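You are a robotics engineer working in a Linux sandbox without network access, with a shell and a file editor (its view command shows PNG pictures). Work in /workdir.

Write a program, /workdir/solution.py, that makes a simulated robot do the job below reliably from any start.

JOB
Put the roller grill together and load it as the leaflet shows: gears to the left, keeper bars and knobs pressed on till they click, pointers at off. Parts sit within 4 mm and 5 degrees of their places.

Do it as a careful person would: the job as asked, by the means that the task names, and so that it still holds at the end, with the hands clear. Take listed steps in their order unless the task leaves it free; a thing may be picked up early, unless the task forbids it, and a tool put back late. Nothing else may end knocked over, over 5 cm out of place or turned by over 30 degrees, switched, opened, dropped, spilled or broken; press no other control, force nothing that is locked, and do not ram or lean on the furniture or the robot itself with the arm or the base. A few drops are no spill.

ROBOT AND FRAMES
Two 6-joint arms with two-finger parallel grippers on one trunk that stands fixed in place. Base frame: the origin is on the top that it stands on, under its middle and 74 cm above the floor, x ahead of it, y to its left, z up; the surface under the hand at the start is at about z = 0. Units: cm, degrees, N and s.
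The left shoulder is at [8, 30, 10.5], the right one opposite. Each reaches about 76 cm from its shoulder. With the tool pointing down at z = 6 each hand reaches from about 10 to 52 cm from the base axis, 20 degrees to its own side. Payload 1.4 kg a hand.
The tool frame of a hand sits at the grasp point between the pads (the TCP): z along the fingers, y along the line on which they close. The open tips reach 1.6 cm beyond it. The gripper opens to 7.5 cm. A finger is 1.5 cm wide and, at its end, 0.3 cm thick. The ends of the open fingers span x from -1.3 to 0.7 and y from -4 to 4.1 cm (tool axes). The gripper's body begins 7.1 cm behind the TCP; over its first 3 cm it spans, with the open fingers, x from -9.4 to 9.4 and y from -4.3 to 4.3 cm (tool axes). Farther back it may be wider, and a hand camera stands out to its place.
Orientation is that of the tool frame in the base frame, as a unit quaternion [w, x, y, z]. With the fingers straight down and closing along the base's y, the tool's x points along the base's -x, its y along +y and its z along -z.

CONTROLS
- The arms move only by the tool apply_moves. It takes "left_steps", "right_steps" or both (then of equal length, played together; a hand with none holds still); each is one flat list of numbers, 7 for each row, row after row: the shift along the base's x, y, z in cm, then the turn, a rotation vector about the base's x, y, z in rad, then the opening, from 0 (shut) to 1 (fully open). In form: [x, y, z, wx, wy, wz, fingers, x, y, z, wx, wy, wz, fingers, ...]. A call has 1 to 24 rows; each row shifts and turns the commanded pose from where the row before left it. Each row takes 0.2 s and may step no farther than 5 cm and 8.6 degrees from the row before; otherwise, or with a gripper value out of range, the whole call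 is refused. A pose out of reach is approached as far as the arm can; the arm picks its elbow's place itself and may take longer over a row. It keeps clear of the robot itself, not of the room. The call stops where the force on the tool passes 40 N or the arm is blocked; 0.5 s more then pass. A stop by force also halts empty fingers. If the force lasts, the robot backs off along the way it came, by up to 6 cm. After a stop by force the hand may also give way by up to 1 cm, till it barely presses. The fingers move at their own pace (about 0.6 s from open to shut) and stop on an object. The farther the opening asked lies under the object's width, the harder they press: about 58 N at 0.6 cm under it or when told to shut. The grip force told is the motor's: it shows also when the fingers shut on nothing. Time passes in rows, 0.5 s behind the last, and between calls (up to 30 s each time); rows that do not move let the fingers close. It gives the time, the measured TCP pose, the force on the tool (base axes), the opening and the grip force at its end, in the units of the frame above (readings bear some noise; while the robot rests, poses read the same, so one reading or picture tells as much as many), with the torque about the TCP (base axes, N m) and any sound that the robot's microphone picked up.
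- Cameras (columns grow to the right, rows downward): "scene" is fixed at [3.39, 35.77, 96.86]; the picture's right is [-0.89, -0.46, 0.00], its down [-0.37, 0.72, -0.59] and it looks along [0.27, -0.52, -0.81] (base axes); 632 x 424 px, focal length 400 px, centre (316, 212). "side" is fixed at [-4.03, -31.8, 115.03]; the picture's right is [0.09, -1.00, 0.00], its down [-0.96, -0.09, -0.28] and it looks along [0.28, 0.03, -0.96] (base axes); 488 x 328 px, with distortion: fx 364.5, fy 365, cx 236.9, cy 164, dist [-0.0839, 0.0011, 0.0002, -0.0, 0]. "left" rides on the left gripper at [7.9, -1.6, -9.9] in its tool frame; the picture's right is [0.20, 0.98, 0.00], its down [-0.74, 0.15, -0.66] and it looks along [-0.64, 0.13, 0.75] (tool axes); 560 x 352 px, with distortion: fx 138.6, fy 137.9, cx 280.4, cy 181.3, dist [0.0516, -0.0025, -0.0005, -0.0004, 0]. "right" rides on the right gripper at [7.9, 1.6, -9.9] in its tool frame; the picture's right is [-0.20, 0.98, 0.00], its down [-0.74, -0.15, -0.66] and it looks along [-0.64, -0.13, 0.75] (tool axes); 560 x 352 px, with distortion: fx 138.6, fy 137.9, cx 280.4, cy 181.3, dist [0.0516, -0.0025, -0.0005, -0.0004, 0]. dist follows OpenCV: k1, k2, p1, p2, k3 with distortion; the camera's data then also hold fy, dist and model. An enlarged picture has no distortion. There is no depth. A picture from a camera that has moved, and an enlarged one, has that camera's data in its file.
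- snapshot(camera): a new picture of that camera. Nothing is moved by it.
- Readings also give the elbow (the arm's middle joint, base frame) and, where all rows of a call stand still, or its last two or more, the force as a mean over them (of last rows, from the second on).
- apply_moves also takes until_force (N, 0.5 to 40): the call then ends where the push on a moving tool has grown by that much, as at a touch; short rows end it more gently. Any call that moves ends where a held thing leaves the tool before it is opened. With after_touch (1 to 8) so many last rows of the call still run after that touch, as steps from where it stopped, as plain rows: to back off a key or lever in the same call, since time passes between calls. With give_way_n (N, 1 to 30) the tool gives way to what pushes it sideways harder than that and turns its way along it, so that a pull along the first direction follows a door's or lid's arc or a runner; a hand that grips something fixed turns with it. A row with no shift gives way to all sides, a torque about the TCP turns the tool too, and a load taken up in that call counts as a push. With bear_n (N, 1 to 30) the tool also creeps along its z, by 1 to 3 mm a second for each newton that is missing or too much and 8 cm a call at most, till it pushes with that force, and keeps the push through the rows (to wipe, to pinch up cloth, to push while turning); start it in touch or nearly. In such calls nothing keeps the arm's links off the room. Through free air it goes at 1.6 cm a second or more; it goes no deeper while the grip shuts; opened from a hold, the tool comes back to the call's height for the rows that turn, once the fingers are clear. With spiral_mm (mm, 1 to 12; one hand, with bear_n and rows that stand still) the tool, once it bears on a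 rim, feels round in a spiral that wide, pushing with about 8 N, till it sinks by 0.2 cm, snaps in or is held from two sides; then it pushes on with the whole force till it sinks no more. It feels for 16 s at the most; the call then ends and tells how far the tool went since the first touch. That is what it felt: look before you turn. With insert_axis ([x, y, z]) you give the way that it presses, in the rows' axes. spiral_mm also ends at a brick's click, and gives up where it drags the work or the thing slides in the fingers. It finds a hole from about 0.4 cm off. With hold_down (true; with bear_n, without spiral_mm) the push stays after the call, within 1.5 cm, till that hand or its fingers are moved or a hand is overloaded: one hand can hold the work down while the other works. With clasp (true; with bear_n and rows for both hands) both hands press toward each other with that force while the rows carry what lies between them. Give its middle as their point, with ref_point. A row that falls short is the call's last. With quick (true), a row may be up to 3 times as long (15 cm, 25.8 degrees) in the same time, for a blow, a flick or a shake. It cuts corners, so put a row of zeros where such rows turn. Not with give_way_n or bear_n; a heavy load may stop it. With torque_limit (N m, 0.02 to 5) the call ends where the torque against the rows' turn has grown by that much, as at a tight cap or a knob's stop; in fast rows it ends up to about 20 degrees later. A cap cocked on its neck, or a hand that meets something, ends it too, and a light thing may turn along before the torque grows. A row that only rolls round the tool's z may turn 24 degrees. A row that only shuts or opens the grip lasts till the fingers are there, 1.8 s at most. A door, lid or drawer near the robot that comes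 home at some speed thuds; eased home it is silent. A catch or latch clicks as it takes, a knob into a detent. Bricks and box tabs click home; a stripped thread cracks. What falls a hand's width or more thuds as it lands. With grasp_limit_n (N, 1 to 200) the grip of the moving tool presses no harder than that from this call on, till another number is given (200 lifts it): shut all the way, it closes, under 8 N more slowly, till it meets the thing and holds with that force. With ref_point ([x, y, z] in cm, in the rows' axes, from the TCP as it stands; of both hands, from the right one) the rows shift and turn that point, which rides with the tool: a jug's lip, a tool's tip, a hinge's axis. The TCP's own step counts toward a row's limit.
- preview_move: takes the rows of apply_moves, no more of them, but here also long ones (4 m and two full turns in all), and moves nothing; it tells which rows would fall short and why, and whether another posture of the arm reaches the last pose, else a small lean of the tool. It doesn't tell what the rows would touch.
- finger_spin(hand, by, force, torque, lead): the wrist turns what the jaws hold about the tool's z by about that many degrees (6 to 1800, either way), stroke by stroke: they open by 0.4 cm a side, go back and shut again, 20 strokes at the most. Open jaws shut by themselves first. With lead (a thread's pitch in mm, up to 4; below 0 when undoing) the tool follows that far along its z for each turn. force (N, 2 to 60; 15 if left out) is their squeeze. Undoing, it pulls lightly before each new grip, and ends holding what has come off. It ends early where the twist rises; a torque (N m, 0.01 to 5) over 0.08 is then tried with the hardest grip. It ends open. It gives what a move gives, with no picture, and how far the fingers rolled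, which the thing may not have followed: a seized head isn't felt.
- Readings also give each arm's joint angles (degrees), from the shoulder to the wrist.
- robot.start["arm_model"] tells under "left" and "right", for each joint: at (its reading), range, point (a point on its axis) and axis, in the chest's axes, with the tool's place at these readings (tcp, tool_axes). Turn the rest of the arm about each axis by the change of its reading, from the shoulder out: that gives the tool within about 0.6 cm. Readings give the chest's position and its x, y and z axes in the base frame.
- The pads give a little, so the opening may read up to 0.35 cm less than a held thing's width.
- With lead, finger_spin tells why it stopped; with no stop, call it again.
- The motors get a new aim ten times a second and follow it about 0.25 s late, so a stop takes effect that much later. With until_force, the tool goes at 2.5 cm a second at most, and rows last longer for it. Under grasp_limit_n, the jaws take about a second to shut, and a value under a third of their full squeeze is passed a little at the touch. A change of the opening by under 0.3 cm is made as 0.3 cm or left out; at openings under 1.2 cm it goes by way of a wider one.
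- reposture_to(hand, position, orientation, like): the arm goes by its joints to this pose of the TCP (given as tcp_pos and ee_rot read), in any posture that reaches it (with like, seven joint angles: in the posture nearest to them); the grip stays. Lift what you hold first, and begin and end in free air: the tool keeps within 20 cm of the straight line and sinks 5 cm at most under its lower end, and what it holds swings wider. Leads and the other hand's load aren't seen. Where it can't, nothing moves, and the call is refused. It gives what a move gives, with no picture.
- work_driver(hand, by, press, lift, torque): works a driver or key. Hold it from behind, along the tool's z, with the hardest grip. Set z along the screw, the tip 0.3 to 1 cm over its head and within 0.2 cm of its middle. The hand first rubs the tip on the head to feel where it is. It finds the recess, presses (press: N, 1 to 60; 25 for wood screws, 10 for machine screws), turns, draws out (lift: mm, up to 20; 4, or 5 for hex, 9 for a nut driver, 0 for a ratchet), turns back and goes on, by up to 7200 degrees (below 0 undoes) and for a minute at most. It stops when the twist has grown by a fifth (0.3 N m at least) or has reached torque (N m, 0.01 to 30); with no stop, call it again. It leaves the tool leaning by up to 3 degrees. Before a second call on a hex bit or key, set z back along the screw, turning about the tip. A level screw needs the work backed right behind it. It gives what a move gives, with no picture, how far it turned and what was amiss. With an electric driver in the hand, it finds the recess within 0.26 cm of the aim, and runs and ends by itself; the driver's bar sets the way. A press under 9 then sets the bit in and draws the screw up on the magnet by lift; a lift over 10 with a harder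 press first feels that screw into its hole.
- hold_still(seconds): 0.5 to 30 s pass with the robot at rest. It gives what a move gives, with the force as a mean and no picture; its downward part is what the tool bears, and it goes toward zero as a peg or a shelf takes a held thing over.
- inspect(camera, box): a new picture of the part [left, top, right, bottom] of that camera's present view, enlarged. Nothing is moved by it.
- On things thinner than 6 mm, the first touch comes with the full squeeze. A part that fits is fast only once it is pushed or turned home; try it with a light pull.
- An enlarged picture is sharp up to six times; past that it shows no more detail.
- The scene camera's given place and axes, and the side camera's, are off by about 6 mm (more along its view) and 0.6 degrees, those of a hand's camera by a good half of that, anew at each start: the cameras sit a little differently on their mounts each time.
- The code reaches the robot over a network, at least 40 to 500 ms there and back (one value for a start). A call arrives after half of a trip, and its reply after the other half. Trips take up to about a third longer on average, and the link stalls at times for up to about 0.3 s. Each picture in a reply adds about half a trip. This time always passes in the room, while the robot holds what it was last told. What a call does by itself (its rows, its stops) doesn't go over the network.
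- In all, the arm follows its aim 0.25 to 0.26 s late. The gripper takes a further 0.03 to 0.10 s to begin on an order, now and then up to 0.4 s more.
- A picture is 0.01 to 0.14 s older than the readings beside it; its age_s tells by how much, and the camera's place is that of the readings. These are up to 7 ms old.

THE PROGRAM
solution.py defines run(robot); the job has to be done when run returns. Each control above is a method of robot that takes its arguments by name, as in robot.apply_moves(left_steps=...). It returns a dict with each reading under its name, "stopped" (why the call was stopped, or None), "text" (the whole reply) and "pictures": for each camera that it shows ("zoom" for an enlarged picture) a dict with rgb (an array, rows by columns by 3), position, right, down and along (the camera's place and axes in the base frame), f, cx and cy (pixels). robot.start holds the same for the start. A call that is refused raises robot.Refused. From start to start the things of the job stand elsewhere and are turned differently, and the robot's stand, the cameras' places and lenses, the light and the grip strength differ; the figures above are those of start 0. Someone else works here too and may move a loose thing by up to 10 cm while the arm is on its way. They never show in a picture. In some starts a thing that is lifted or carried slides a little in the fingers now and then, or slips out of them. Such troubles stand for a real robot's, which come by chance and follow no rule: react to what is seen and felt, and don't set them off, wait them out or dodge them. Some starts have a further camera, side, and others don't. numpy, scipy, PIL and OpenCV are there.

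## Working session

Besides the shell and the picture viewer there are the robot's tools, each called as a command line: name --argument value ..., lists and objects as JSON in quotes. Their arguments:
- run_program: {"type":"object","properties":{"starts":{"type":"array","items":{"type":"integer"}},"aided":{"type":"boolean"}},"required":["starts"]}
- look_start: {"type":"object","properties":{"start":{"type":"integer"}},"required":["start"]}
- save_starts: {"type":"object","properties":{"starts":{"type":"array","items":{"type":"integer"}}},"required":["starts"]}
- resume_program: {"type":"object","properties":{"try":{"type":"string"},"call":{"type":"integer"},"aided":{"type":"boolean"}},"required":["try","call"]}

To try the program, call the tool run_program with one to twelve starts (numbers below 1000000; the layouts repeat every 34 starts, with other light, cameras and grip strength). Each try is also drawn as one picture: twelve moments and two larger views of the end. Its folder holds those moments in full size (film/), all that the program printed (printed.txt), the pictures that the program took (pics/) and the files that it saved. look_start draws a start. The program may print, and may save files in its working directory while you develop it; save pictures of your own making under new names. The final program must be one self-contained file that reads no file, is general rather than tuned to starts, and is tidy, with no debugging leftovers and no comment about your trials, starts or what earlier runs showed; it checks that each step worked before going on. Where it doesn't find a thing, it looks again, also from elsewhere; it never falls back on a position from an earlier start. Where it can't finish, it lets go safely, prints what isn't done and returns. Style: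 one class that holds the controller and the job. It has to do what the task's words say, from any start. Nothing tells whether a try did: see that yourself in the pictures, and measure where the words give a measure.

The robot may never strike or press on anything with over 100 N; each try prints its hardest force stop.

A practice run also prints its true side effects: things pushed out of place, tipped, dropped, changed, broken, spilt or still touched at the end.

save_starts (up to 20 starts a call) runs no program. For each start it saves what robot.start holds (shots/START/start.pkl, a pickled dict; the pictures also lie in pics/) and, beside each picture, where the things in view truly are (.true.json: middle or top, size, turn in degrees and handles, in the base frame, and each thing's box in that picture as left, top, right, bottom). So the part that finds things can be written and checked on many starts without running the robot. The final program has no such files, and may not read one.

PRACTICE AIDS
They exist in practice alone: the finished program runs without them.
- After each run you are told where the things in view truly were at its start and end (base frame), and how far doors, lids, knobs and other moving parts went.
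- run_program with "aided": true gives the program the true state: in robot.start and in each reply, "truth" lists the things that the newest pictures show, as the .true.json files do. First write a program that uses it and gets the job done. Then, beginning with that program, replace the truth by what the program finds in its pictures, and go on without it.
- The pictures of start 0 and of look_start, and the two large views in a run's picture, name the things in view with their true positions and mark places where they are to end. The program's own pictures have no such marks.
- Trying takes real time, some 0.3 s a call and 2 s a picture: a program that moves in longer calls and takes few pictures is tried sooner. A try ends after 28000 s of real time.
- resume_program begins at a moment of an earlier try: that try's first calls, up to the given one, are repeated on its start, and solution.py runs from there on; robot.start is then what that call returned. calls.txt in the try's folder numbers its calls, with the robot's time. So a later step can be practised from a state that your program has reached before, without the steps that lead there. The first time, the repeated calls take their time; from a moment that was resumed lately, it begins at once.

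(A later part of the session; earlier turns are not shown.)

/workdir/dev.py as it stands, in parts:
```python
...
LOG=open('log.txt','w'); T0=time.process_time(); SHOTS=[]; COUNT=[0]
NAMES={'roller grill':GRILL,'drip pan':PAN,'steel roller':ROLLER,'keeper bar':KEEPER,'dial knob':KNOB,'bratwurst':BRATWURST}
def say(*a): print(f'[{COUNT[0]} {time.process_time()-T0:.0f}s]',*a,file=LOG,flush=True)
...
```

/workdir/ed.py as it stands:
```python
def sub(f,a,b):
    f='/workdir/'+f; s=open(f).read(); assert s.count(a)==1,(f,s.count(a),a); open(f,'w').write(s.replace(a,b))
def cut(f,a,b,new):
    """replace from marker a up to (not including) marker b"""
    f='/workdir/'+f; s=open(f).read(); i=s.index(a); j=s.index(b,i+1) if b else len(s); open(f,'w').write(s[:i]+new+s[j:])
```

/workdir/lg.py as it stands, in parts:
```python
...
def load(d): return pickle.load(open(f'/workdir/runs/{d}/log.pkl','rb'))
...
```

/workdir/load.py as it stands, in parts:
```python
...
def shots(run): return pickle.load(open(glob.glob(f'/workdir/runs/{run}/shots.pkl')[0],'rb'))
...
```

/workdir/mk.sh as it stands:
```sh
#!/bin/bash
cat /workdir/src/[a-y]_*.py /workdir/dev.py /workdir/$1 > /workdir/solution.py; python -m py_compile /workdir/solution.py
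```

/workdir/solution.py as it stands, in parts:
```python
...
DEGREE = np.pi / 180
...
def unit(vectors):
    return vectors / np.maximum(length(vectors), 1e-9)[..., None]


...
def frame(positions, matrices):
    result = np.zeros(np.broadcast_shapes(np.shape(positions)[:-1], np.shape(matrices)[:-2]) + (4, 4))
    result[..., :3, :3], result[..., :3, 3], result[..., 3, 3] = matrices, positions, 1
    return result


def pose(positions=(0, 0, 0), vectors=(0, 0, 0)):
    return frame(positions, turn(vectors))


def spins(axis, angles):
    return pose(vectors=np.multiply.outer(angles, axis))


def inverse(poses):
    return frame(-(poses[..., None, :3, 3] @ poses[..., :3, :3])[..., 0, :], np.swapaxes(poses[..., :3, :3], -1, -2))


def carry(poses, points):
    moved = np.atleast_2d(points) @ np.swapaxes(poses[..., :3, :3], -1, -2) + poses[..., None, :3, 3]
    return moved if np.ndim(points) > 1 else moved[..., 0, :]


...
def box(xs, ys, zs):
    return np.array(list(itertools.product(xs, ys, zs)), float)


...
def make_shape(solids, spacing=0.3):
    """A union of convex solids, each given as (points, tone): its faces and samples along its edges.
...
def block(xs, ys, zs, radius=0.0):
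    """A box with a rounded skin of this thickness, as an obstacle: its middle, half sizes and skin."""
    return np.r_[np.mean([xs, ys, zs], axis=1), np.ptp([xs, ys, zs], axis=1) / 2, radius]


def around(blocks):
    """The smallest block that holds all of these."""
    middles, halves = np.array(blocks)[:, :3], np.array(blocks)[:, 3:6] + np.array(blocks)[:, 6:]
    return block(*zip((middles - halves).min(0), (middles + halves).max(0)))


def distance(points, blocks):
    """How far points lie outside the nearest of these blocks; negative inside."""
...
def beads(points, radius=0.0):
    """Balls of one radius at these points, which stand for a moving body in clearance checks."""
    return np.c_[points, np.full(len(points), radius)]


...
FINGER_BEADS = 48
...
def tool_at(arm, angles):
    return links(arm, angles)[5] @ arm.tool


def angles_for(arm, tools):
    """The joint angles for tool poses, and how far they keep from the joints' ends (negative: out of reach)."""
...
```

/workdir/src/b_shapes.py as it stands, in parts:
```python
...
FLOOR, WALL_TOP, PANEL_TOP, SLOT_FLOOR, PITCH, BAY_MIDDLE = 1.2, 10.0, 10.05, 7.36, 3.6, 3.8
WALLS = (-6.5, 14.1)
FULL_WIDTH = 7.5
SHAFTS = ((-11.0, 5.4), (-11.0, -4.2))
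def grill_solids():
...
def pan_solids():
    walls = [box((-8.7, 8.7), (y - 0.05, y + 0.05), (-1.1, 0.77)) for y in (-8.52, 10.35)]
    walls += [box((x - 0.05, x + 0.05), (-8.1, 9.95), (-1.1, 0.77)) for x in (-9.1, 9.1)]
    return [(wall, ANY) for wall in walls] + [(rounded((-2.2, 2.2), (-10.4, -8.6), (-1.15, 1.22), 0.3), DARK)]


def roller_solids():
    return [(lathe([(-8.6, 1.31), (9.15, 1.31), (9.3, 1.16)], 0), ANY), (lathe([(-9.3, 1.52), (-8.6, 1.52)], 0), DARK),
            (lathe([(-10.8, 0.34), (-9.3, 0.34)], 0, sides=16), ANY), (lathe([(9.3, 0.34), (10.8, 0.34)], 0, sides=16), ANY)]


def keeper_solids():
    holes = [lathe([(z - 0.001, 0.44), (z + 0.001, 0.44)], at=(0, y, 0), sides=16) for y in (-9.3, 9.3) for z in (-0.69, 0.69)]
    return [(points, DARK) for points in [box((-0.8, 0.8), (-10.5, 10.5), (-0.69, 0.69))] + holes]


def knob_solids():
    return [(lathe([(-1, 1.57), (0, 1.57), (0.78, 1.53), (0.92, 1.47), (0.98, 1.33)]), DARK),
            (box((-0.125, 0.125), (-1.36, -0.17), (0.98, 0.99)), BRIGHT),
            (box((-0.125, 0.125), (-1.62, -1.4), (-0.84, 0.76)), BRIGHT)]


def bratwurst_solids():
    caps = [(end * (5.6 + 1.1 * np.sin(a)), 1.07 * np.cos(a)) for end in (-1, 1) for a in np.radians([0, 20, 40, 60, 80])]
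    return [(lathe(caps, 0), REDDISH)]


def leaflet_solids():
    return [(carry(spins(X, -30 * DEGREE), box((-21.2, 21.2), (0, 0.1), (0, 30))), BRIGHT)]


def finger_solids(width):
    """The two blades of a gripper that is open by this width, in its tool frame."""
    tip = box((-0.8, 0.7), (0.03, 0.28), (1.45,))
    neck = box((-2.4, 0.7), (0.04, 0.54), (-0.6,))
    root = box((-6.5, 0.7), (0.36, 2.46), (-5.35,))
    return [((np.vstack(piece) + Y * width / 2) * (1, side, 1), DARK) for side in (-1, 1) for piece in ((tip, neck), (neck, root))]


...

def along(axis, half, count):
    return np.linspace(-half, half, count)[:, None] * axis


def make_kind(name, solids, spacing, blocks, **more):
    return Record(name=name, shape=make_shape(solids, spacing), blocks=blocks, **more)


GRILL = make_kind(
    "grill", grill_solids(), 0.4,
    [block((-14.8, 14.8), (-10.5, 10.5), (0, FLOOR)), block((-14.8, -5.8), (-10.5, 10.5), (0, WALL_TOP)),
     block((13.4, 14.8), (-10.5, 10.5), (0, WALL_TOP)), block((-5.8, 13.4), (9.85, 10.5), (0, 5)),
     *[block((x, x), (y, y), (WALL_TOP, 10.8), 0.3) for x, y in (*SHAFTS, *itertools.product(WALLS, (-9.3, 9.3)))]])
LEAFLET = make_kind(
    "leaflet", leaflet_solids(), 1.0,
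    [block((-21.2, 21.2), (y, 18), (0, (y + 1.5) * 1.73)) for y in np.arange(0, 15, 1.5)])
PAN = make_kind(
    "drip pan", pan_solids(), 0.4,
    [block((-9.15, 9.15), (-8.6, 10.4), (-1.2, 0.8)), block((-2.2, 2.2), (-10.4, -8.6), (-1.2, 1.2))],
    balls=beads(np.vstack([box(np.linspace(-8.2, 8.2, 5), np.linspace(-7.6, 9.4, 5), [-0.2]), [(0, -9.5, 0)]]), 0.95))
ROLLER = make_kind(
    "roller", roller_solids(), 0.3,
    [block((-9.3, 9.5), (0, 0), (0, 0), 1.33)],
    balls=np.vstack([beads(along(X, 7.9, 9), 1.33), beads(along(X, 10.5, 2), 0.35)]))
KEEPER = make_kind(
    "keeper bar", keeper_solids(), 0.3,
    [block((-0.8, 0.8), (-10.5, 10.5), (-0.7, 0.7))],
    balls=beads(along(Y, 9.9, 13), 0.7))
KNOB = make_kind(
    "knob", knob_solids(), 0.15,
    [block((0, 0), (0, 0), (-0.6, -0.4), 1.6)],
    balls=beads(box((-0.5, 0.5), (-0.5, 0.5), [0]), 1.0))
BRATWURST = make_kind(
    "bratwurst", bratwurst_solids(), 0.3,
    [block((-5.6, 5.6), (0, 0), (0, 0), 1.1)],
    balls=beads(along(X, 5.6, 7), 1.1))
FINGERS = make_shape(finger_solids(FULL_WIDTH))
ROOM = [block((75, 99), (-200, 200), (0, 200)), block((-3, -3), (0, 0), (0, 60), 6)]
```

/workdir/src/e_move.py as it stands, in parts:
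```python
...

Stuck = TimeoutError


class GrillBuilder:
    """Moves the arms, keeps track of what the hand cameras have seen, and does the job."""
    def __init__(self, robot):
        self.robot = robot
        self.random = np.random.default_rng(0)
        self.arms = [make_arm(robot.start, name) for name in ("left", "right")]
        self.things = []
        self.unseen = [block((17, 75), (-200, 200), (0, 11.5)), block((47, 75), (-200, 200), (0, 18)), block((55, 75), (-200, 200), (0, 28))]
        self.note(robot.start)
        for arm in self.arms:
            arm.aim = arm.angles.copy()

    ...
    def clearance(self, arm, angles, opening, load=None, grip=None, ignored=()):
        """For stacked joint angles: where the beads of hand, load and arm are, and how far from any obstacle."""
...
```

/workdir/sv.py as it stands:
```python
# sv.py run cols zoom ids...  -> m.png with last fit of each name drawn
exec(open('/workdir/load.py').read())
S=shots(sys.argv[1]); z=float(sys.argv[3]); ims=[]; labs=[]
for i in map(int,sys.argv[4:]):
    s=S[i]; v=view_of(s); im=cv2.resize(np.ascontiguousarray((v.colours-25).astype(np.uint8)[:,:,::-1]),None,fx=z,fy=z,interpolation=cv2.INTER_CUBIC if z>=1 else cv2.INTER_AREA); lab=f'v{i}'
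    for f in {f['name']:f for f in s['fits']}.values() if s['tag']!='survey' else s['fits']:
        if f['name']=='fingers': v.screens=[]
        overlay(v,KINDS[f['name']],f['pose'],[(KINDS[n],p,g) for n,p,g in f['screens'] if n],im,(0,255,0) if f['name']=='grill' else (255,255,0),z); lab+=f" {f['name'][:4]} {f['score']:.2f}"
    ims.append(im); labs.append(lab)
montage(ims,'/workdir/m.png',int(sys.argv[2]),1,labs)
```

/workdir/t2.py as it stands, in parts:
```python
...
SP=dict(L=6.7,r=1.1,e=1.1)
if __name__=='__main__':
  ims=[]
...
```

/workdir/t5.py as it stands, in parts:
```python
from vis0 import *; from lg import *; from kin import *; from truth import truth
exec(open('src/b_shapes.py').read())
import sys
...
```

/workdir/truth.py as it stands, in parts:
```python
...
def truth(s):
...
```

View /workdir/m.png

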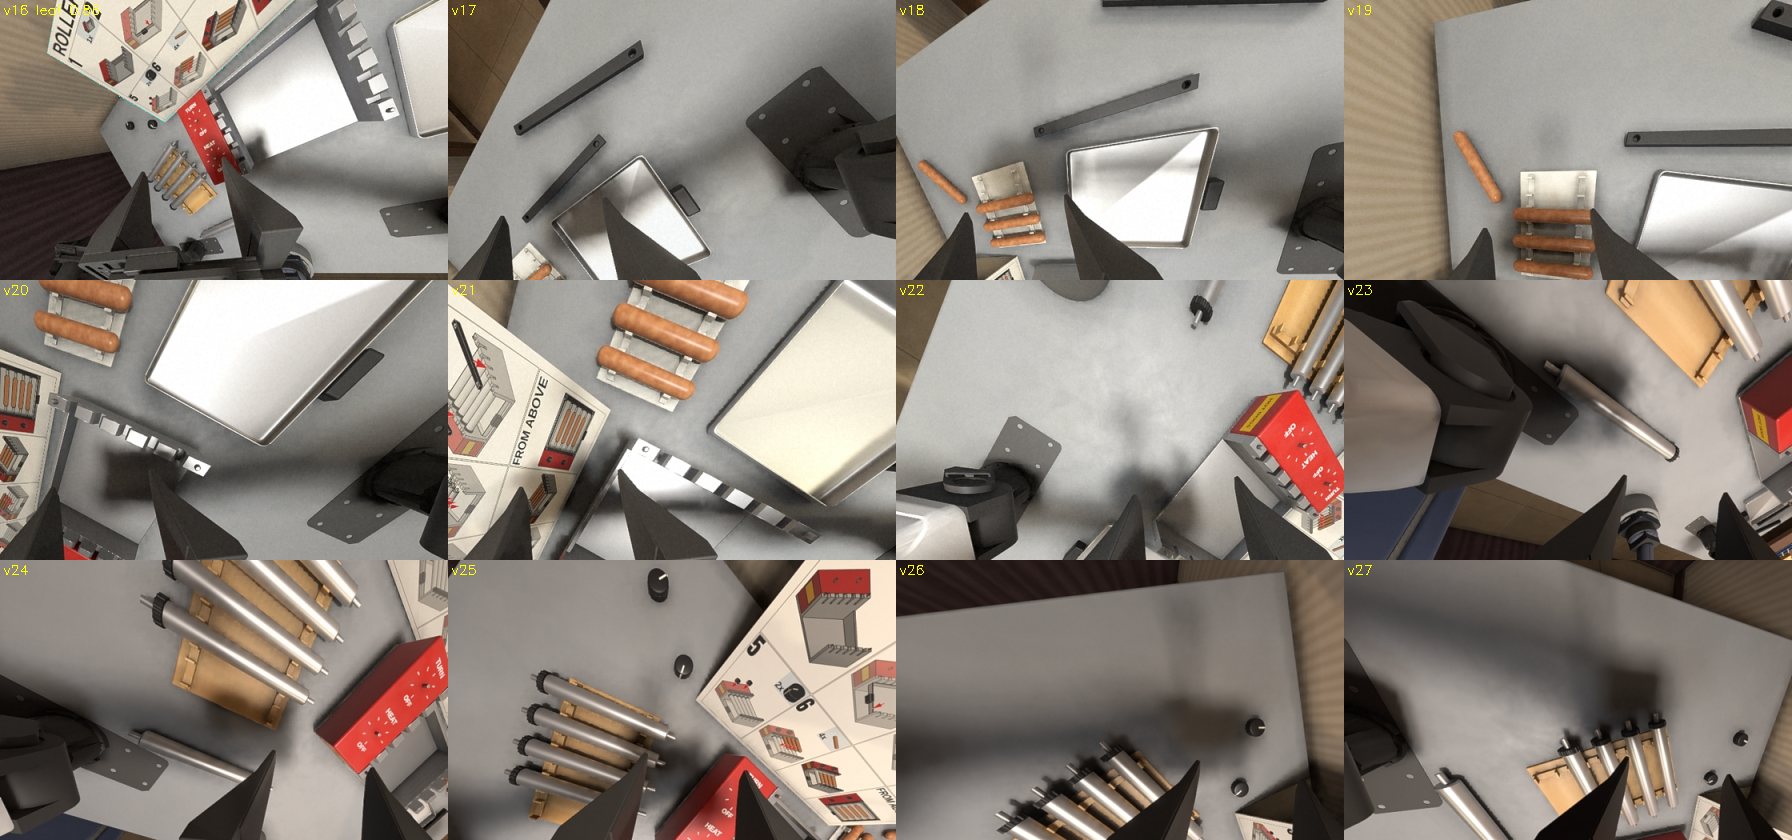

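```bash
cd /workdir
python - <<'EOF'
from ed import *
cut('src/b_shapes.py','def along(',None,'''def along(axis, half, count):
    return np.linspace(-half, half, count)[:, None] * axis


def make_grasps(yaws, pitches, offsets, sink, centre=(0, 0, 0)):
    """Tool poses in a thing's frame, and what each costs.

    The fingers close along y turned by a yaw and lean about that line by a pitch. Their tips reach sink below
    the centre. The offsets, each with its cost, move the grasp towards the hand camera's side.
    """
    poses, costs = [], []
    for yaw, pitch, (offset, cost) in itertools.product(np.radians(yaws), np.radians(pitches), offsets):
        tips = carry(spins(Y, np.pi - pitch), [(-0.8, 0, 1.5), (0.7, 0, 1.5), (-0.05, 0, 1.5)])
        shift = (-offset - tips[2, 0] / 2, 0, -sink - tips[:, 2].min())
        poses.append(pose(centre, yaw * Z) @ pose(shift, (np.pi - pitch) * Y))
        costs.append(cost + (pitch / 0.7) ** 2)
    return Record(poses=np.array(poses), costs=np.array(costs))


def make_kind(name, solids, spacing, blocks, **more):
    usual = dict(round=False, flips=spins(Z, [0]), squeeze=200, play=1.0, drop=0.0, clicks=[])
    return Record(name=name, shape=make_shape(solids, spacing), blocks=blocks, **{**usual, **more})


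PITCHES = (-30, -20, -10, 0, 8, 16, 24, 32, 39, 45)
GRILL = make_kind(
    "grill", grill_solids(), 0.4,
    [block((-14.8, 14.8), (-10.5, 10.5), (0, FLOOR)), block((-14.8, -5.8), (-10.5, 10.5), (0, WALL_TOP)),
     block((13.4, 14.8), (-10.5, 10.5), (0, WALL_TOP)), block((-5.8, 13.4), (9.85, 10.5), (0, 5)),
     *[block((x, x), (y, y), (WALL_TOP, 10.8), 0.3) for x, y in (*SHAFTS, *itertools.product(WALLS, (-9.3, 9.3)))]])
LEAFLET = make_kind(
    "leaflet", leaflet_solids(), 1.0,
    [block((-21.2, 21.2), (y, 18), (0, (y + 1.5) * 1.73)) for y in np.arange(0, 15, 1.5)])
PAN = make_kind(
    "drip pan", pan_solids(), 0.4,
    [block((-9.15, 9.15), (-6, 10.4), (-1.2, 0.8)), block((-9.15, 9.15), (-8.6, -6), (-1.2, -1.1))],
    balls=beads(np.vstack([box(np.linspace(-8.2, 8.2, 5), np.linspace(-7.6, 9.4, 5), [-0.2]), [(0, -9.5, 0)]]), 0.95),
    grasps=make_grasps((0, 180), (-10, -5, 0, 5, 10, 20, 30, 40), [(0, 0), (1.2, 0.2), (-1.2, 0.2)], 0.6, (0, -9.43, 0)),
    width=1.93, play=1.6, height=1.2, entry=8.8, seats=pose([(BAY_MIDDLE, -0.9, FLOOR + 1.2)]))
ROLLER = make_kind(
    "roller", roller_solids(), 0.3,
    [block((-8.2, 8.4), (0, 0), (0, 0), 1.31)],
    balls=np.vstack([beads(along(X, 7.9, 9), 1.31), beads(along(X, 10.5, 2), 0.35)]),
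    grasps=make_grasps((0, 180), PITCHES, [(2, 0), (3.5, 0.6), (0, 1.5)], 0.85),
    width=2.62, play=0.6, height=1.4, entry=3.85, round=True, seats=pose([(BAY_MIDDLE, k * PITCH, 7.7) for k in (2, 1, 0, -1, -2)]))
KEEPER = make_kind(
    "keeper bar", keeper_solids(), 0.3,
    [block((-0.8, 0.8), (-10.5, 10.5), (-0.7, 0.7))],
    balls=beads(along(Y, 9.9, 13), 0.7),
    grasps=make_grasps((90, -90), PITCHES, [(2, 0), (4, 0.8), (0, 1.5)], 0.35),
    width=1.6, height=0.7, entry=0.95, flips=spins(Z, [0, np.pi]), clicks=[(0, -8, 0.7), (0, 8, 0.7)],
    seats=pose([(x, 0, WALL_TOP + 0.7) for x in WALLS]))
KNOB = make_kind(
    "knob", knob_solids(), 0.15,
    [block((0, 0), (0, 0), (-0.6, -0.4), 1.57)],
    balls=beads(box((-0.4, 0.4), (-0.4, 0.4), [0]), 1.0),
    grasps=make_grasps(range(0, 360, 15), PITCHES[2:], [(0, 0)], 0.5),
    width=3.14, height=1.0, entry=1.1, clicks=[(0, 0, 1)], seats=pose([(x, y, PANEL_TOP + 1) for x, y in SHAFTS]))
BRATWURST = make_kind(
    "bratwurst", bratwurst_solids(), 0.3,
    [block((-5.6, 5.6), (0, 0), (0, 0), 1.1)],
    balls=beads(along(X, 5.6, 7), 1.1),
    grasps=make_grasps((0, 180), PITCHES, [(0, 0), (1.5, 0.8), (3, 4)], 0.55),
    width=2.2, play=0.8, height=1.1, entry=0.5, drop=0.4, round=True, squeeze=4, flips=spins(Z, [0, np.pi]),
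    seats=pose([(BAY_MIDDLE, k * PITCH, 9.3) for k in (1.5, 0.5, -0.5, -1.5)]))
PARTS = [PAN, ROLLER, KEEPER, KNOB, BRATWURST]
FINGERS = make_shape(finger_solids(FULL_WIDTH))
ROOM = [block((75, 99), (-200, 200), (0, 200)), block((-3, -3), (0, 0), (0, 60), 6)]


def levelled(kind, place):
    """The pose with a round thing's idle turn about its own axis taken out."""
    side = unit(np.cross(Z, place[:3, 0]))
    return frame(place[:3, 3], np.c_[place[:3, 0], side, np.cross(place[:3, 0], side)]) if kind.round else place


def alike(kind):
    """The turns that leave a thing looking the same."""
    return (kind.flips[:, None] @ spins(X, np.radians(range(-60, 61, 10) if kind.round else [0]))).reshape(-1, 4, 4)


''')
EOF
cat > src/g_plan.py <<'EOF'
    # ------------------------------------------------------------ choosing arm and grasp

    def reach_costs(self, arm, tools, rise):
        """What it costs to bring the hand straight down to these poses from so high above, and the angles on the way."""
        angles, spare = angles_for(arm, pose(np.multiply.outer((0, rise / 2, rise), Z)) @ tools[..., None, :, :])
        spare = spare.min(-1)
        slant = np.arccos(np.clip(-tools[..., 2, 2], -1, 1))
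        return np.where(spare > 2 * DEGREE, 3 * np.exp(-np.maximum(spare, 0) / (5 * DEGREE)) + (slant / 0.8) ** 2, np.inf), angles

    def stations(self, arm, thing, place, grasps, rise, seating):
        """For each grasp, the cost and the tool pose of the best way to hold the thing at this place."""
        kind = thing.kind
        tools = place @ alike(kind)[:, None] @ grasps
        costs, angles = self.reach_costs(arm, tools, rise)
        costs += (tools[..., 2, 1] / 0.35) ** 2
        possible = np.isfinite(costs)
        if possible.any():
            floor = place[2, 3] - kind.height if not seating else 0
            points, gaps = self.clearance(arm, angles[possible], kind.width + (kind.play if seating else 1.0), ignored=[thing])
            fingers = np.minimum(gaps, points[..., 2] - floor)[..., :FINGER_BEADS].min((1, 2))
            body = gaps[..., FINGER_BEADS:].min((1, 2))
            costs[possible] += np.where((fingers > -0.08) & (body > 0), 0, np.inf)
            costs[possible] += 3 * np.maximum(1 - fingers / 0.35, 0) ** 2 + 4 * np.maximum(1 - body / 1.8, 0) ** 2
        best = costs.argmin(0), np.arange(len(grasps))
        return costs[best], tools[best]

    def seat_pose(self, kind, seat):
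        """Where a thing is let go over its seat in the grill."""
        return self.grill.pose @ pose(kind.drop * Z) @ seat

    def plan(self, things, seat):
        """The cheapest way to get one of these things to the seat, if need be by laying it down on the way."""
        kind = things[0].kind
        grasps, plans = kind.grasps, []
        for thing in things:
            takes = [self.stations(arm, thing, thing.pose, grasps.poses, LIFT, False) for arm in self.arms]
            gives = [self.stations(arm, thing, self.seat_pose(kind, seat), grasps.poses, kind.entry + 0.7, True)[0] for arm in self.arms]
            starts = np.array([costs for costs, _ in takes]) + grasps.costs
            totals = starts + gives
            number, index = np.unravel_index(totals.argmin(), totals.shape)
            plans.append(Record(thing=thing, starts=starts, ends=np.array(gives) + grasps.costs, takes=takes,
                                cost=totals.min(), number=number, index=index, spot=None))
        best = min(plans, key=lambda item: item.cost)
        easiest = min(plans, key=lambda item: item.starts.min())
        if best.cost > easiest.starts.min() + easiest.ends.min() + RELAY_COST:
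            best = min([best, *self.relays(easiest)], key=lambda item: item.cost)
        if np.isfinite(best.cost):
            best.arm, best.grasp = self.arms[best.number], inverse(best.thing.pose) @ best.takes[best.number][1][best.index]
            return best
        return None

    def relays(self, plan):
        """Plans that lay the thing on a free spot of the table, from where another grasp can take it on."""
        thing, kind = plan.thing, plan.thing.kind
        spots = pose(box(range(8, 52, 3), range(-54, 55, 4), [kind.height]))[:, None] @ spins(Z, np.radians(range(0, 360, 30)))
        spots = spots.reshape(-1, 4, 4)
        room_left = self.free_room(carry(spots, kind.balls[:, :3]), thing).min(1)
        spots, room_left = spots[room_left > 3.5], room_left[room_left > 3.5]
        costs = 8 / room_left
        for others in (plan.starts, plan.ends):
            options = [self.reach_costs(arm, spots[:, None] @ kind.grasps.poses[index], LIFT)[0].ravel() + own[index]
                       for arm, own in zip(self.arms, others) for index in np.argsort(own)[:16] if np.isfinite(own[index])]
            costs = costs + np.min(options + [np.full(len(spots), np.inf)], axis=0)
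        for index in [index for index in np.argsort(costs) if np.isfinite(costs[index])][:40:2]:
            there = np.array([self.stations(arm, thing, spots[index], kind.grasps.poses, LIFT, False)[0] for arm in self.arms])
            totals = plan.starts + there
            number, grasp = np.unravel_index(totals.argmin(), totals.shape)
            cost = totals.min() + (there + plan.ends).min() + 8 / room_left[index] + RELAY_COST - 2
            yield Record(thing=thing, takes=plan.takes, cost=cost, number=number, index=grasp, spot=spots[index])

    def free_room(self, points, moved):
        """How far points over the table lie from its edges and from all that stands on it but the moved thing."""
        gaps = np.minimum(distance(points, ROOM + self.clutter), -distance(points, [self.table]))
        for thing in self.things:
            if thing is not moved:
                gaps = np.minimum(gaps, distance(carry(inverse(thing.pose), points), [around(thing.kind.blocks)]))
        return gaps

EOF
python - <<'EOF'
from ed import *
sub('src/e_move.py','Stuck = TimeoutError\n','Stuck = TimeoutError\nLIFT = 3.5\nRELAY_COST = 5\n')
sub('src/e_move.py','''        self.things = []
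''','''        self.things = []
        self.clutter = [block((2, 10), (y - 10, y + 10), (0, 2)) for y in (-30, 30)]
''')
EOF
cat > mock.py <<'EOF'
import pickle,glob,time,sys
for _f in sorted(glob.glob('/workdir/src/[a-d]_*.py')): exec(open(_f).read())
exec(''.join(open(_f).read() for _f in sorted(glob.glob('/workdir/src/[e-y]_*.py'))))
from truth import truth
np.set_printoptions(precision=1,suppress=True,linewidth=190)
NAMES={'roller grill':GRILL,'drip pan':PAN,'steel roller':ROLLER,'keeper bar':KEEPER,'dial knob':KNOB,'bratwurst':BRATWURST}
LEAF=pickle.load(open('/workdir/leaf.pkl','rb'))
def true_pose(t):
    c=np.array(t['centre'],float)
    if t['name']=='roller grill': c[2]=0
    return pose(c,Z*np.radians(t['yaw']))
class Mock(GrillBuilder):
    def __init__(s,n):
        super().__init__(Record(start=pickle.load(open(f'/workdir/shots/{n}/start.pkl','rb'))))
        tr=truth(n); s.unseen=[]
        for k,v in tr.items():
            for t in v:
                if k in NAMES: s.things.append(Record(kind=NAMES[k],pose=true_pose(t),seat=None))
                elif k in('roller rest','sausage board'):
                    h=(7.5,12) if k=='roller rest' else (6,9); P=carry(true_pose(t),box((-h[0],h[0]),(-h[1],h[1]),[0])); s.clutter.append(block(*zip(P.min(0)[:2],P.max(0)[:2]),(0,2)))
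        s.grill=[t for t in s.things if t.kind is GRILL][0]
        x,y,a=LEAF[n]; s.things.append(Record(kind=LEAFLET,pose=pose((x,y,0),Z*np.radians(a)),seat=None)); s.table=block((-6,74),(y-56,y+56),(-50,50))
        for arm in s.arms: s.jump(arm,np.array([np.sign(arm.points[0, 1]) * 35, -15, 5, 65, 0, 0]) * DEGREE)
    def jump(s,arm,q): arm.angles=q; arm.hand=tool_at(arm,q)
if __name__=='__main__':
  for n in map(int,sys.argv[1:]) if sys.argv[1:] else range(34):
    c=Mock(n); out=[]; t0=time.time()
    for kind in PARTS:
        o=kind.name[:2]+':'
        for seat in kind.seats:
            for hop in range(4):
                loose=[t for t in c.things if t.kind is kind and t.seat is None]
                if not loose: o+=' ?'; break
                p=c.plan(loose,seat)
                if p is None: o+=' FAIL'+str([t.pose[:2,3].round() for t in loose][0]); break
                o+=f' {p.arm.name[0].upper()}{p.cost:.0f}'
                if p.spot is not None: p.thing.pose=p.spot; o+='>'; continue
                p.thing.pose=c.grill.pose@seat; p.thing.seat=seat; break
        out.append(o.replace('> ','>'))
    print(n,' | '.join(out),f'{time.time()-t0:.0f}s',flush=True)
EOF
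python - <<'EOF'
import pickle
L=[(50.6,-17.2,-93.5),(52.3,2.8,-89.5),(52.3,5.1,-92.5),(53.8,-14.6,-89.5),(53.8,-.5,-93),(53.9,-4.6,-90.5),(52.3,-5.7,-89.6),(47.9,3.2,-89.6),(47.7,-4.6,-91.7),(49.2,-1.1,-89.6),(54.1,7,-91.9),(51.4,23,-92),(48.4,-5.1,-90.5),(51.3,-5,-90.7),(52.4,20.4,-86.1),(50,-10.7,-91.8),(50.8,4.1,-91.1),(51.5,3,-89.5),(52.9,12.3,-91.4),(50.5,-7.1,-89.9),(51.4,-17.1,-88.2),(52,-8.6,-86),(51.6,-8.9,-89.7),(51.6,-6.4,-89.9),(51.6,-5.3,-93),(52.4,-16.8,-85.3),(52.9,-5.8,-88.6),(55.2,-.6,-87.7),(53.8,7.2,-89.2),(47.1,-4,-88.3),(49,-11.1,-91.4),(52.8,30.2,-93.1),(54.7,-15.8,-87.7),(51.9,-5.1,-87.8)]
pickle.dump(L,open('/workdir/leaf.pkl','wb'))
EOF
python mock.py
```

```text
0 dr: R2 | ro: R0 R0 R0 R1 R1 | ke: R0 R0 | kn: L1 L1 | br: R2 R3 R5 R5 10s
1 dr: R1 | ro: L1 L1 L1 L1 L0 | ke: R2 R0 | kn: L1 L6>L0 | br: R1 R1 R2 R2 10s
2 dr: R4 | ro: L1 L1 L1 L1 L1 | ke: R2 R0 | kn: L1 L3 | br: R1 R1 R1 R7 10s
3 dr: R2 | ro: R0 R1 R1 R2 L3 | ke: R0 R0 | kn: L2 L2 | br: R1 R2 R3 R4 8s
4 dr: FAIL[ 25. -32.] | ro: L2 L1 L1 L1 L1 | ke: R1 R0 | kn: L1 L1 | br: R1 R1 R1 R6 9s
5 dr: R1 | ro: R2 L3 L2 L1 L1 | ke: R1 R0 | kn: L2 L4 | br: R1 R1 R1 R5 8s
6 dr: R1 | ro: R1 R1 R1 L1 L1 | ke: R1 R0 | kn: L1 L1 | br: R2 R1 R1 R5 9s
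7 dr: R7>R1 | ro: L2 L2 L3 L4 L4>L0 | ke: R2 R0 | kn: L1 L2 | br: R1 R1 R1 R3 10s
8 dr: R3 | ro: L1 L1 L1 L1 L1 | ke: R0 R0 | kn: L5>R1 L3 | br: R1 R2 R4 FAIL[ 64. -28.] 11s
9 dr: R1 | ro: L1 L1 L1 L1 R4 | ke: R1 R0 | kn: L1 L2 | br: R1 R1 R2 R2 10s
10 dr: R1 | ro: L1 L1 L1 L1 L2 | ke: R2 R0 | kn: L2 L13>L0 | br: R1 R1 R1 R2 12s
11 dr: L2 | ro: L0 L0 L0 L1 L1 | ke: R4>L0 R1 | kn: L0 L5>L0 | br: L1 L3 R3 R2 14s
12 dr: R1 | ro: L2 L1 L1 L1 L1 | ke: R1 R0 | kn: L1 L2 | br: R1 R1 R2 FAIL[ 56. -28.] 7s
13 dr: R1 | ro: R2 R2 L1 L1 L1 | ke: R1 R0 | kn: L1 L6>R0 | br: R1 R1 R1 R4 9s
14 dr: L3 | ro: L0 L1 L1 L1 L1 | ke: L4 R4 | kn: L2 L3 | br: L2 L4 R4 R4 7s
15 dr: R2 | ro: R1 R1 R1 R1 R1 | ke: R0 R0 | kn: L2 L6>R0 | br: R2 R1 R2 R3 9s
16 dr: R1 | ro: L1 L1 L1 L1 L2 | ke: R1 R0 | kn: L3 L2 | br: R2 R1 R1 R2 7s
17 dr: R1 | ro: L1 L1 L1 L1 L1 | ke: R1 R0 | kn: L1 L1 | br: R1 R1 R3 R3 7s
18 dr: R3 | ro: L1 L0 L0 L1 L1 | ke: R4>L0 R1 | kn: L2 L1 | br: R2 R2 R2 R2 9s
19 dr: R1 | ro: R1 L1 L1 L1 L1 | ke: R1 R0 | kn: L1 L3 | br: R1 R1 R2 R3 8s
20 dr: R2 | ro: R0 R1 R1 R2 L3 | ke: R0 R0 | kn: L2 L6>R0 | br: R1 R2 R2 R4 9s
21 dr: R1 | ro: R1 R1 L1 L1 L1 | ke: R1 R0 | kn: L1 L2 | br: R1 R1 R2 R3 8s
22 dr: R1 | ro: R1 L1 L1 L1 L1 | ke: R1 R0 | kn: L1 L2 | br: R2 R2 R2 R3 8s
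23 dr: R2 | ro: R1 L1 L1 L1 L1 | ke: R0 R0 | kn: L1 L3 | br: R1 R2 R2 R2 8s
24 dr: R1 | ro: L3 L2 L1 L1 L5 | ke: R1 R0 | kn: L1 L1 | br: R1 R1 R2 R2 8s
25 dr: R2 | ro: R1 R1 R1 R1 L3 | ke: R0 R0 | kn: L1 L6>R0 | br: R1 R2 R2 R5 10s
26 dr: R1 | ro: R2 R2 L2 L1 L1 | ke: R1 R0 | kn: L1 L2 | br: R2 R2 R2 FAIL[ 67. -54.] 9s
27 dr: R1 | ro: L2 L1 L1 L1 R5>R0 | ke: R1 R0 | kn: L1 L1 | br: R2 R2 R2 R3 10s
28 dr: R2 | ro: L1 L1 L1 L1 L4>L0 | ke: R3 R0 | kn: L2 L3 | br: R2 R2 R2 R2 13s
29 dr: FAIL[ 26. -33.] | ro: L1 L1 L1 L1 R3 | ke: R0 R0 | kn: L2 L6>R1 | br: R1 R1 R2 R5 9s
30 dr: R2 | ro: R1 R1 R1 R2 L1 | ke: R0 R0 | kn: L5>R1 L7>L1 | br: R1 R1 R2 FAIL[ 56. -34.] 11s
31 dr: L8>L2 | ro: L0 L1 L1 L1 L1 | ke: R4>L0 R1 | kn: L7>L0 FAIL[63. 55.] | br: L3 R4 R3 FAIL[64. -5.] 13s
32 dr: R2 | ro: R0 R1 R1 R1 R3 | ke: R0 R0 | kn: L2 L6>R0 | br: R2 R2 R5 FAIL[ 65. -49.] 12s
33 dr: FAIL[ 25. -36.] | ro: L2 L1 L1 L1 L1 | ke: R1 R0 | kn: L2 L8>L0 | br: R1 R1 R1 R2 12s
```

```bash
cd /workdir; ls; ls runs | tail -5; wc -l src/*.py
```

```text
__pycache__
cal1.pkl
cal9.pkl
dev.py
e1.py
e2.py
e3.py
e4.py
ed.py
explib.py
gp.pkl
kin.py
leaf.pkl
lg.py
load.py
m.png
m2.png
mk.sh
mkexp.sh
mock.py
montage.py
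old
pfit.py
pics
plot.py
runs
shots
solution.py
src
start0
sv.py
t1.py
t10.py
t11.py
t2.py
t3.py
t4.py
t5.py
t6.py
t7.py
t8.py
t9.py
truth.py
vis0.py
x1.py
x2.py
011_start9
012_start14
012_start5
013_start14
013_start5
  158 src/a_head.py
  156 src/b_shapes.py
  112 src/c_vision.py
   95 src/d_arm.py
  147 src/e_move.py
  125 src/f_see.py
   78 src/g_plan.py
  871 total
```

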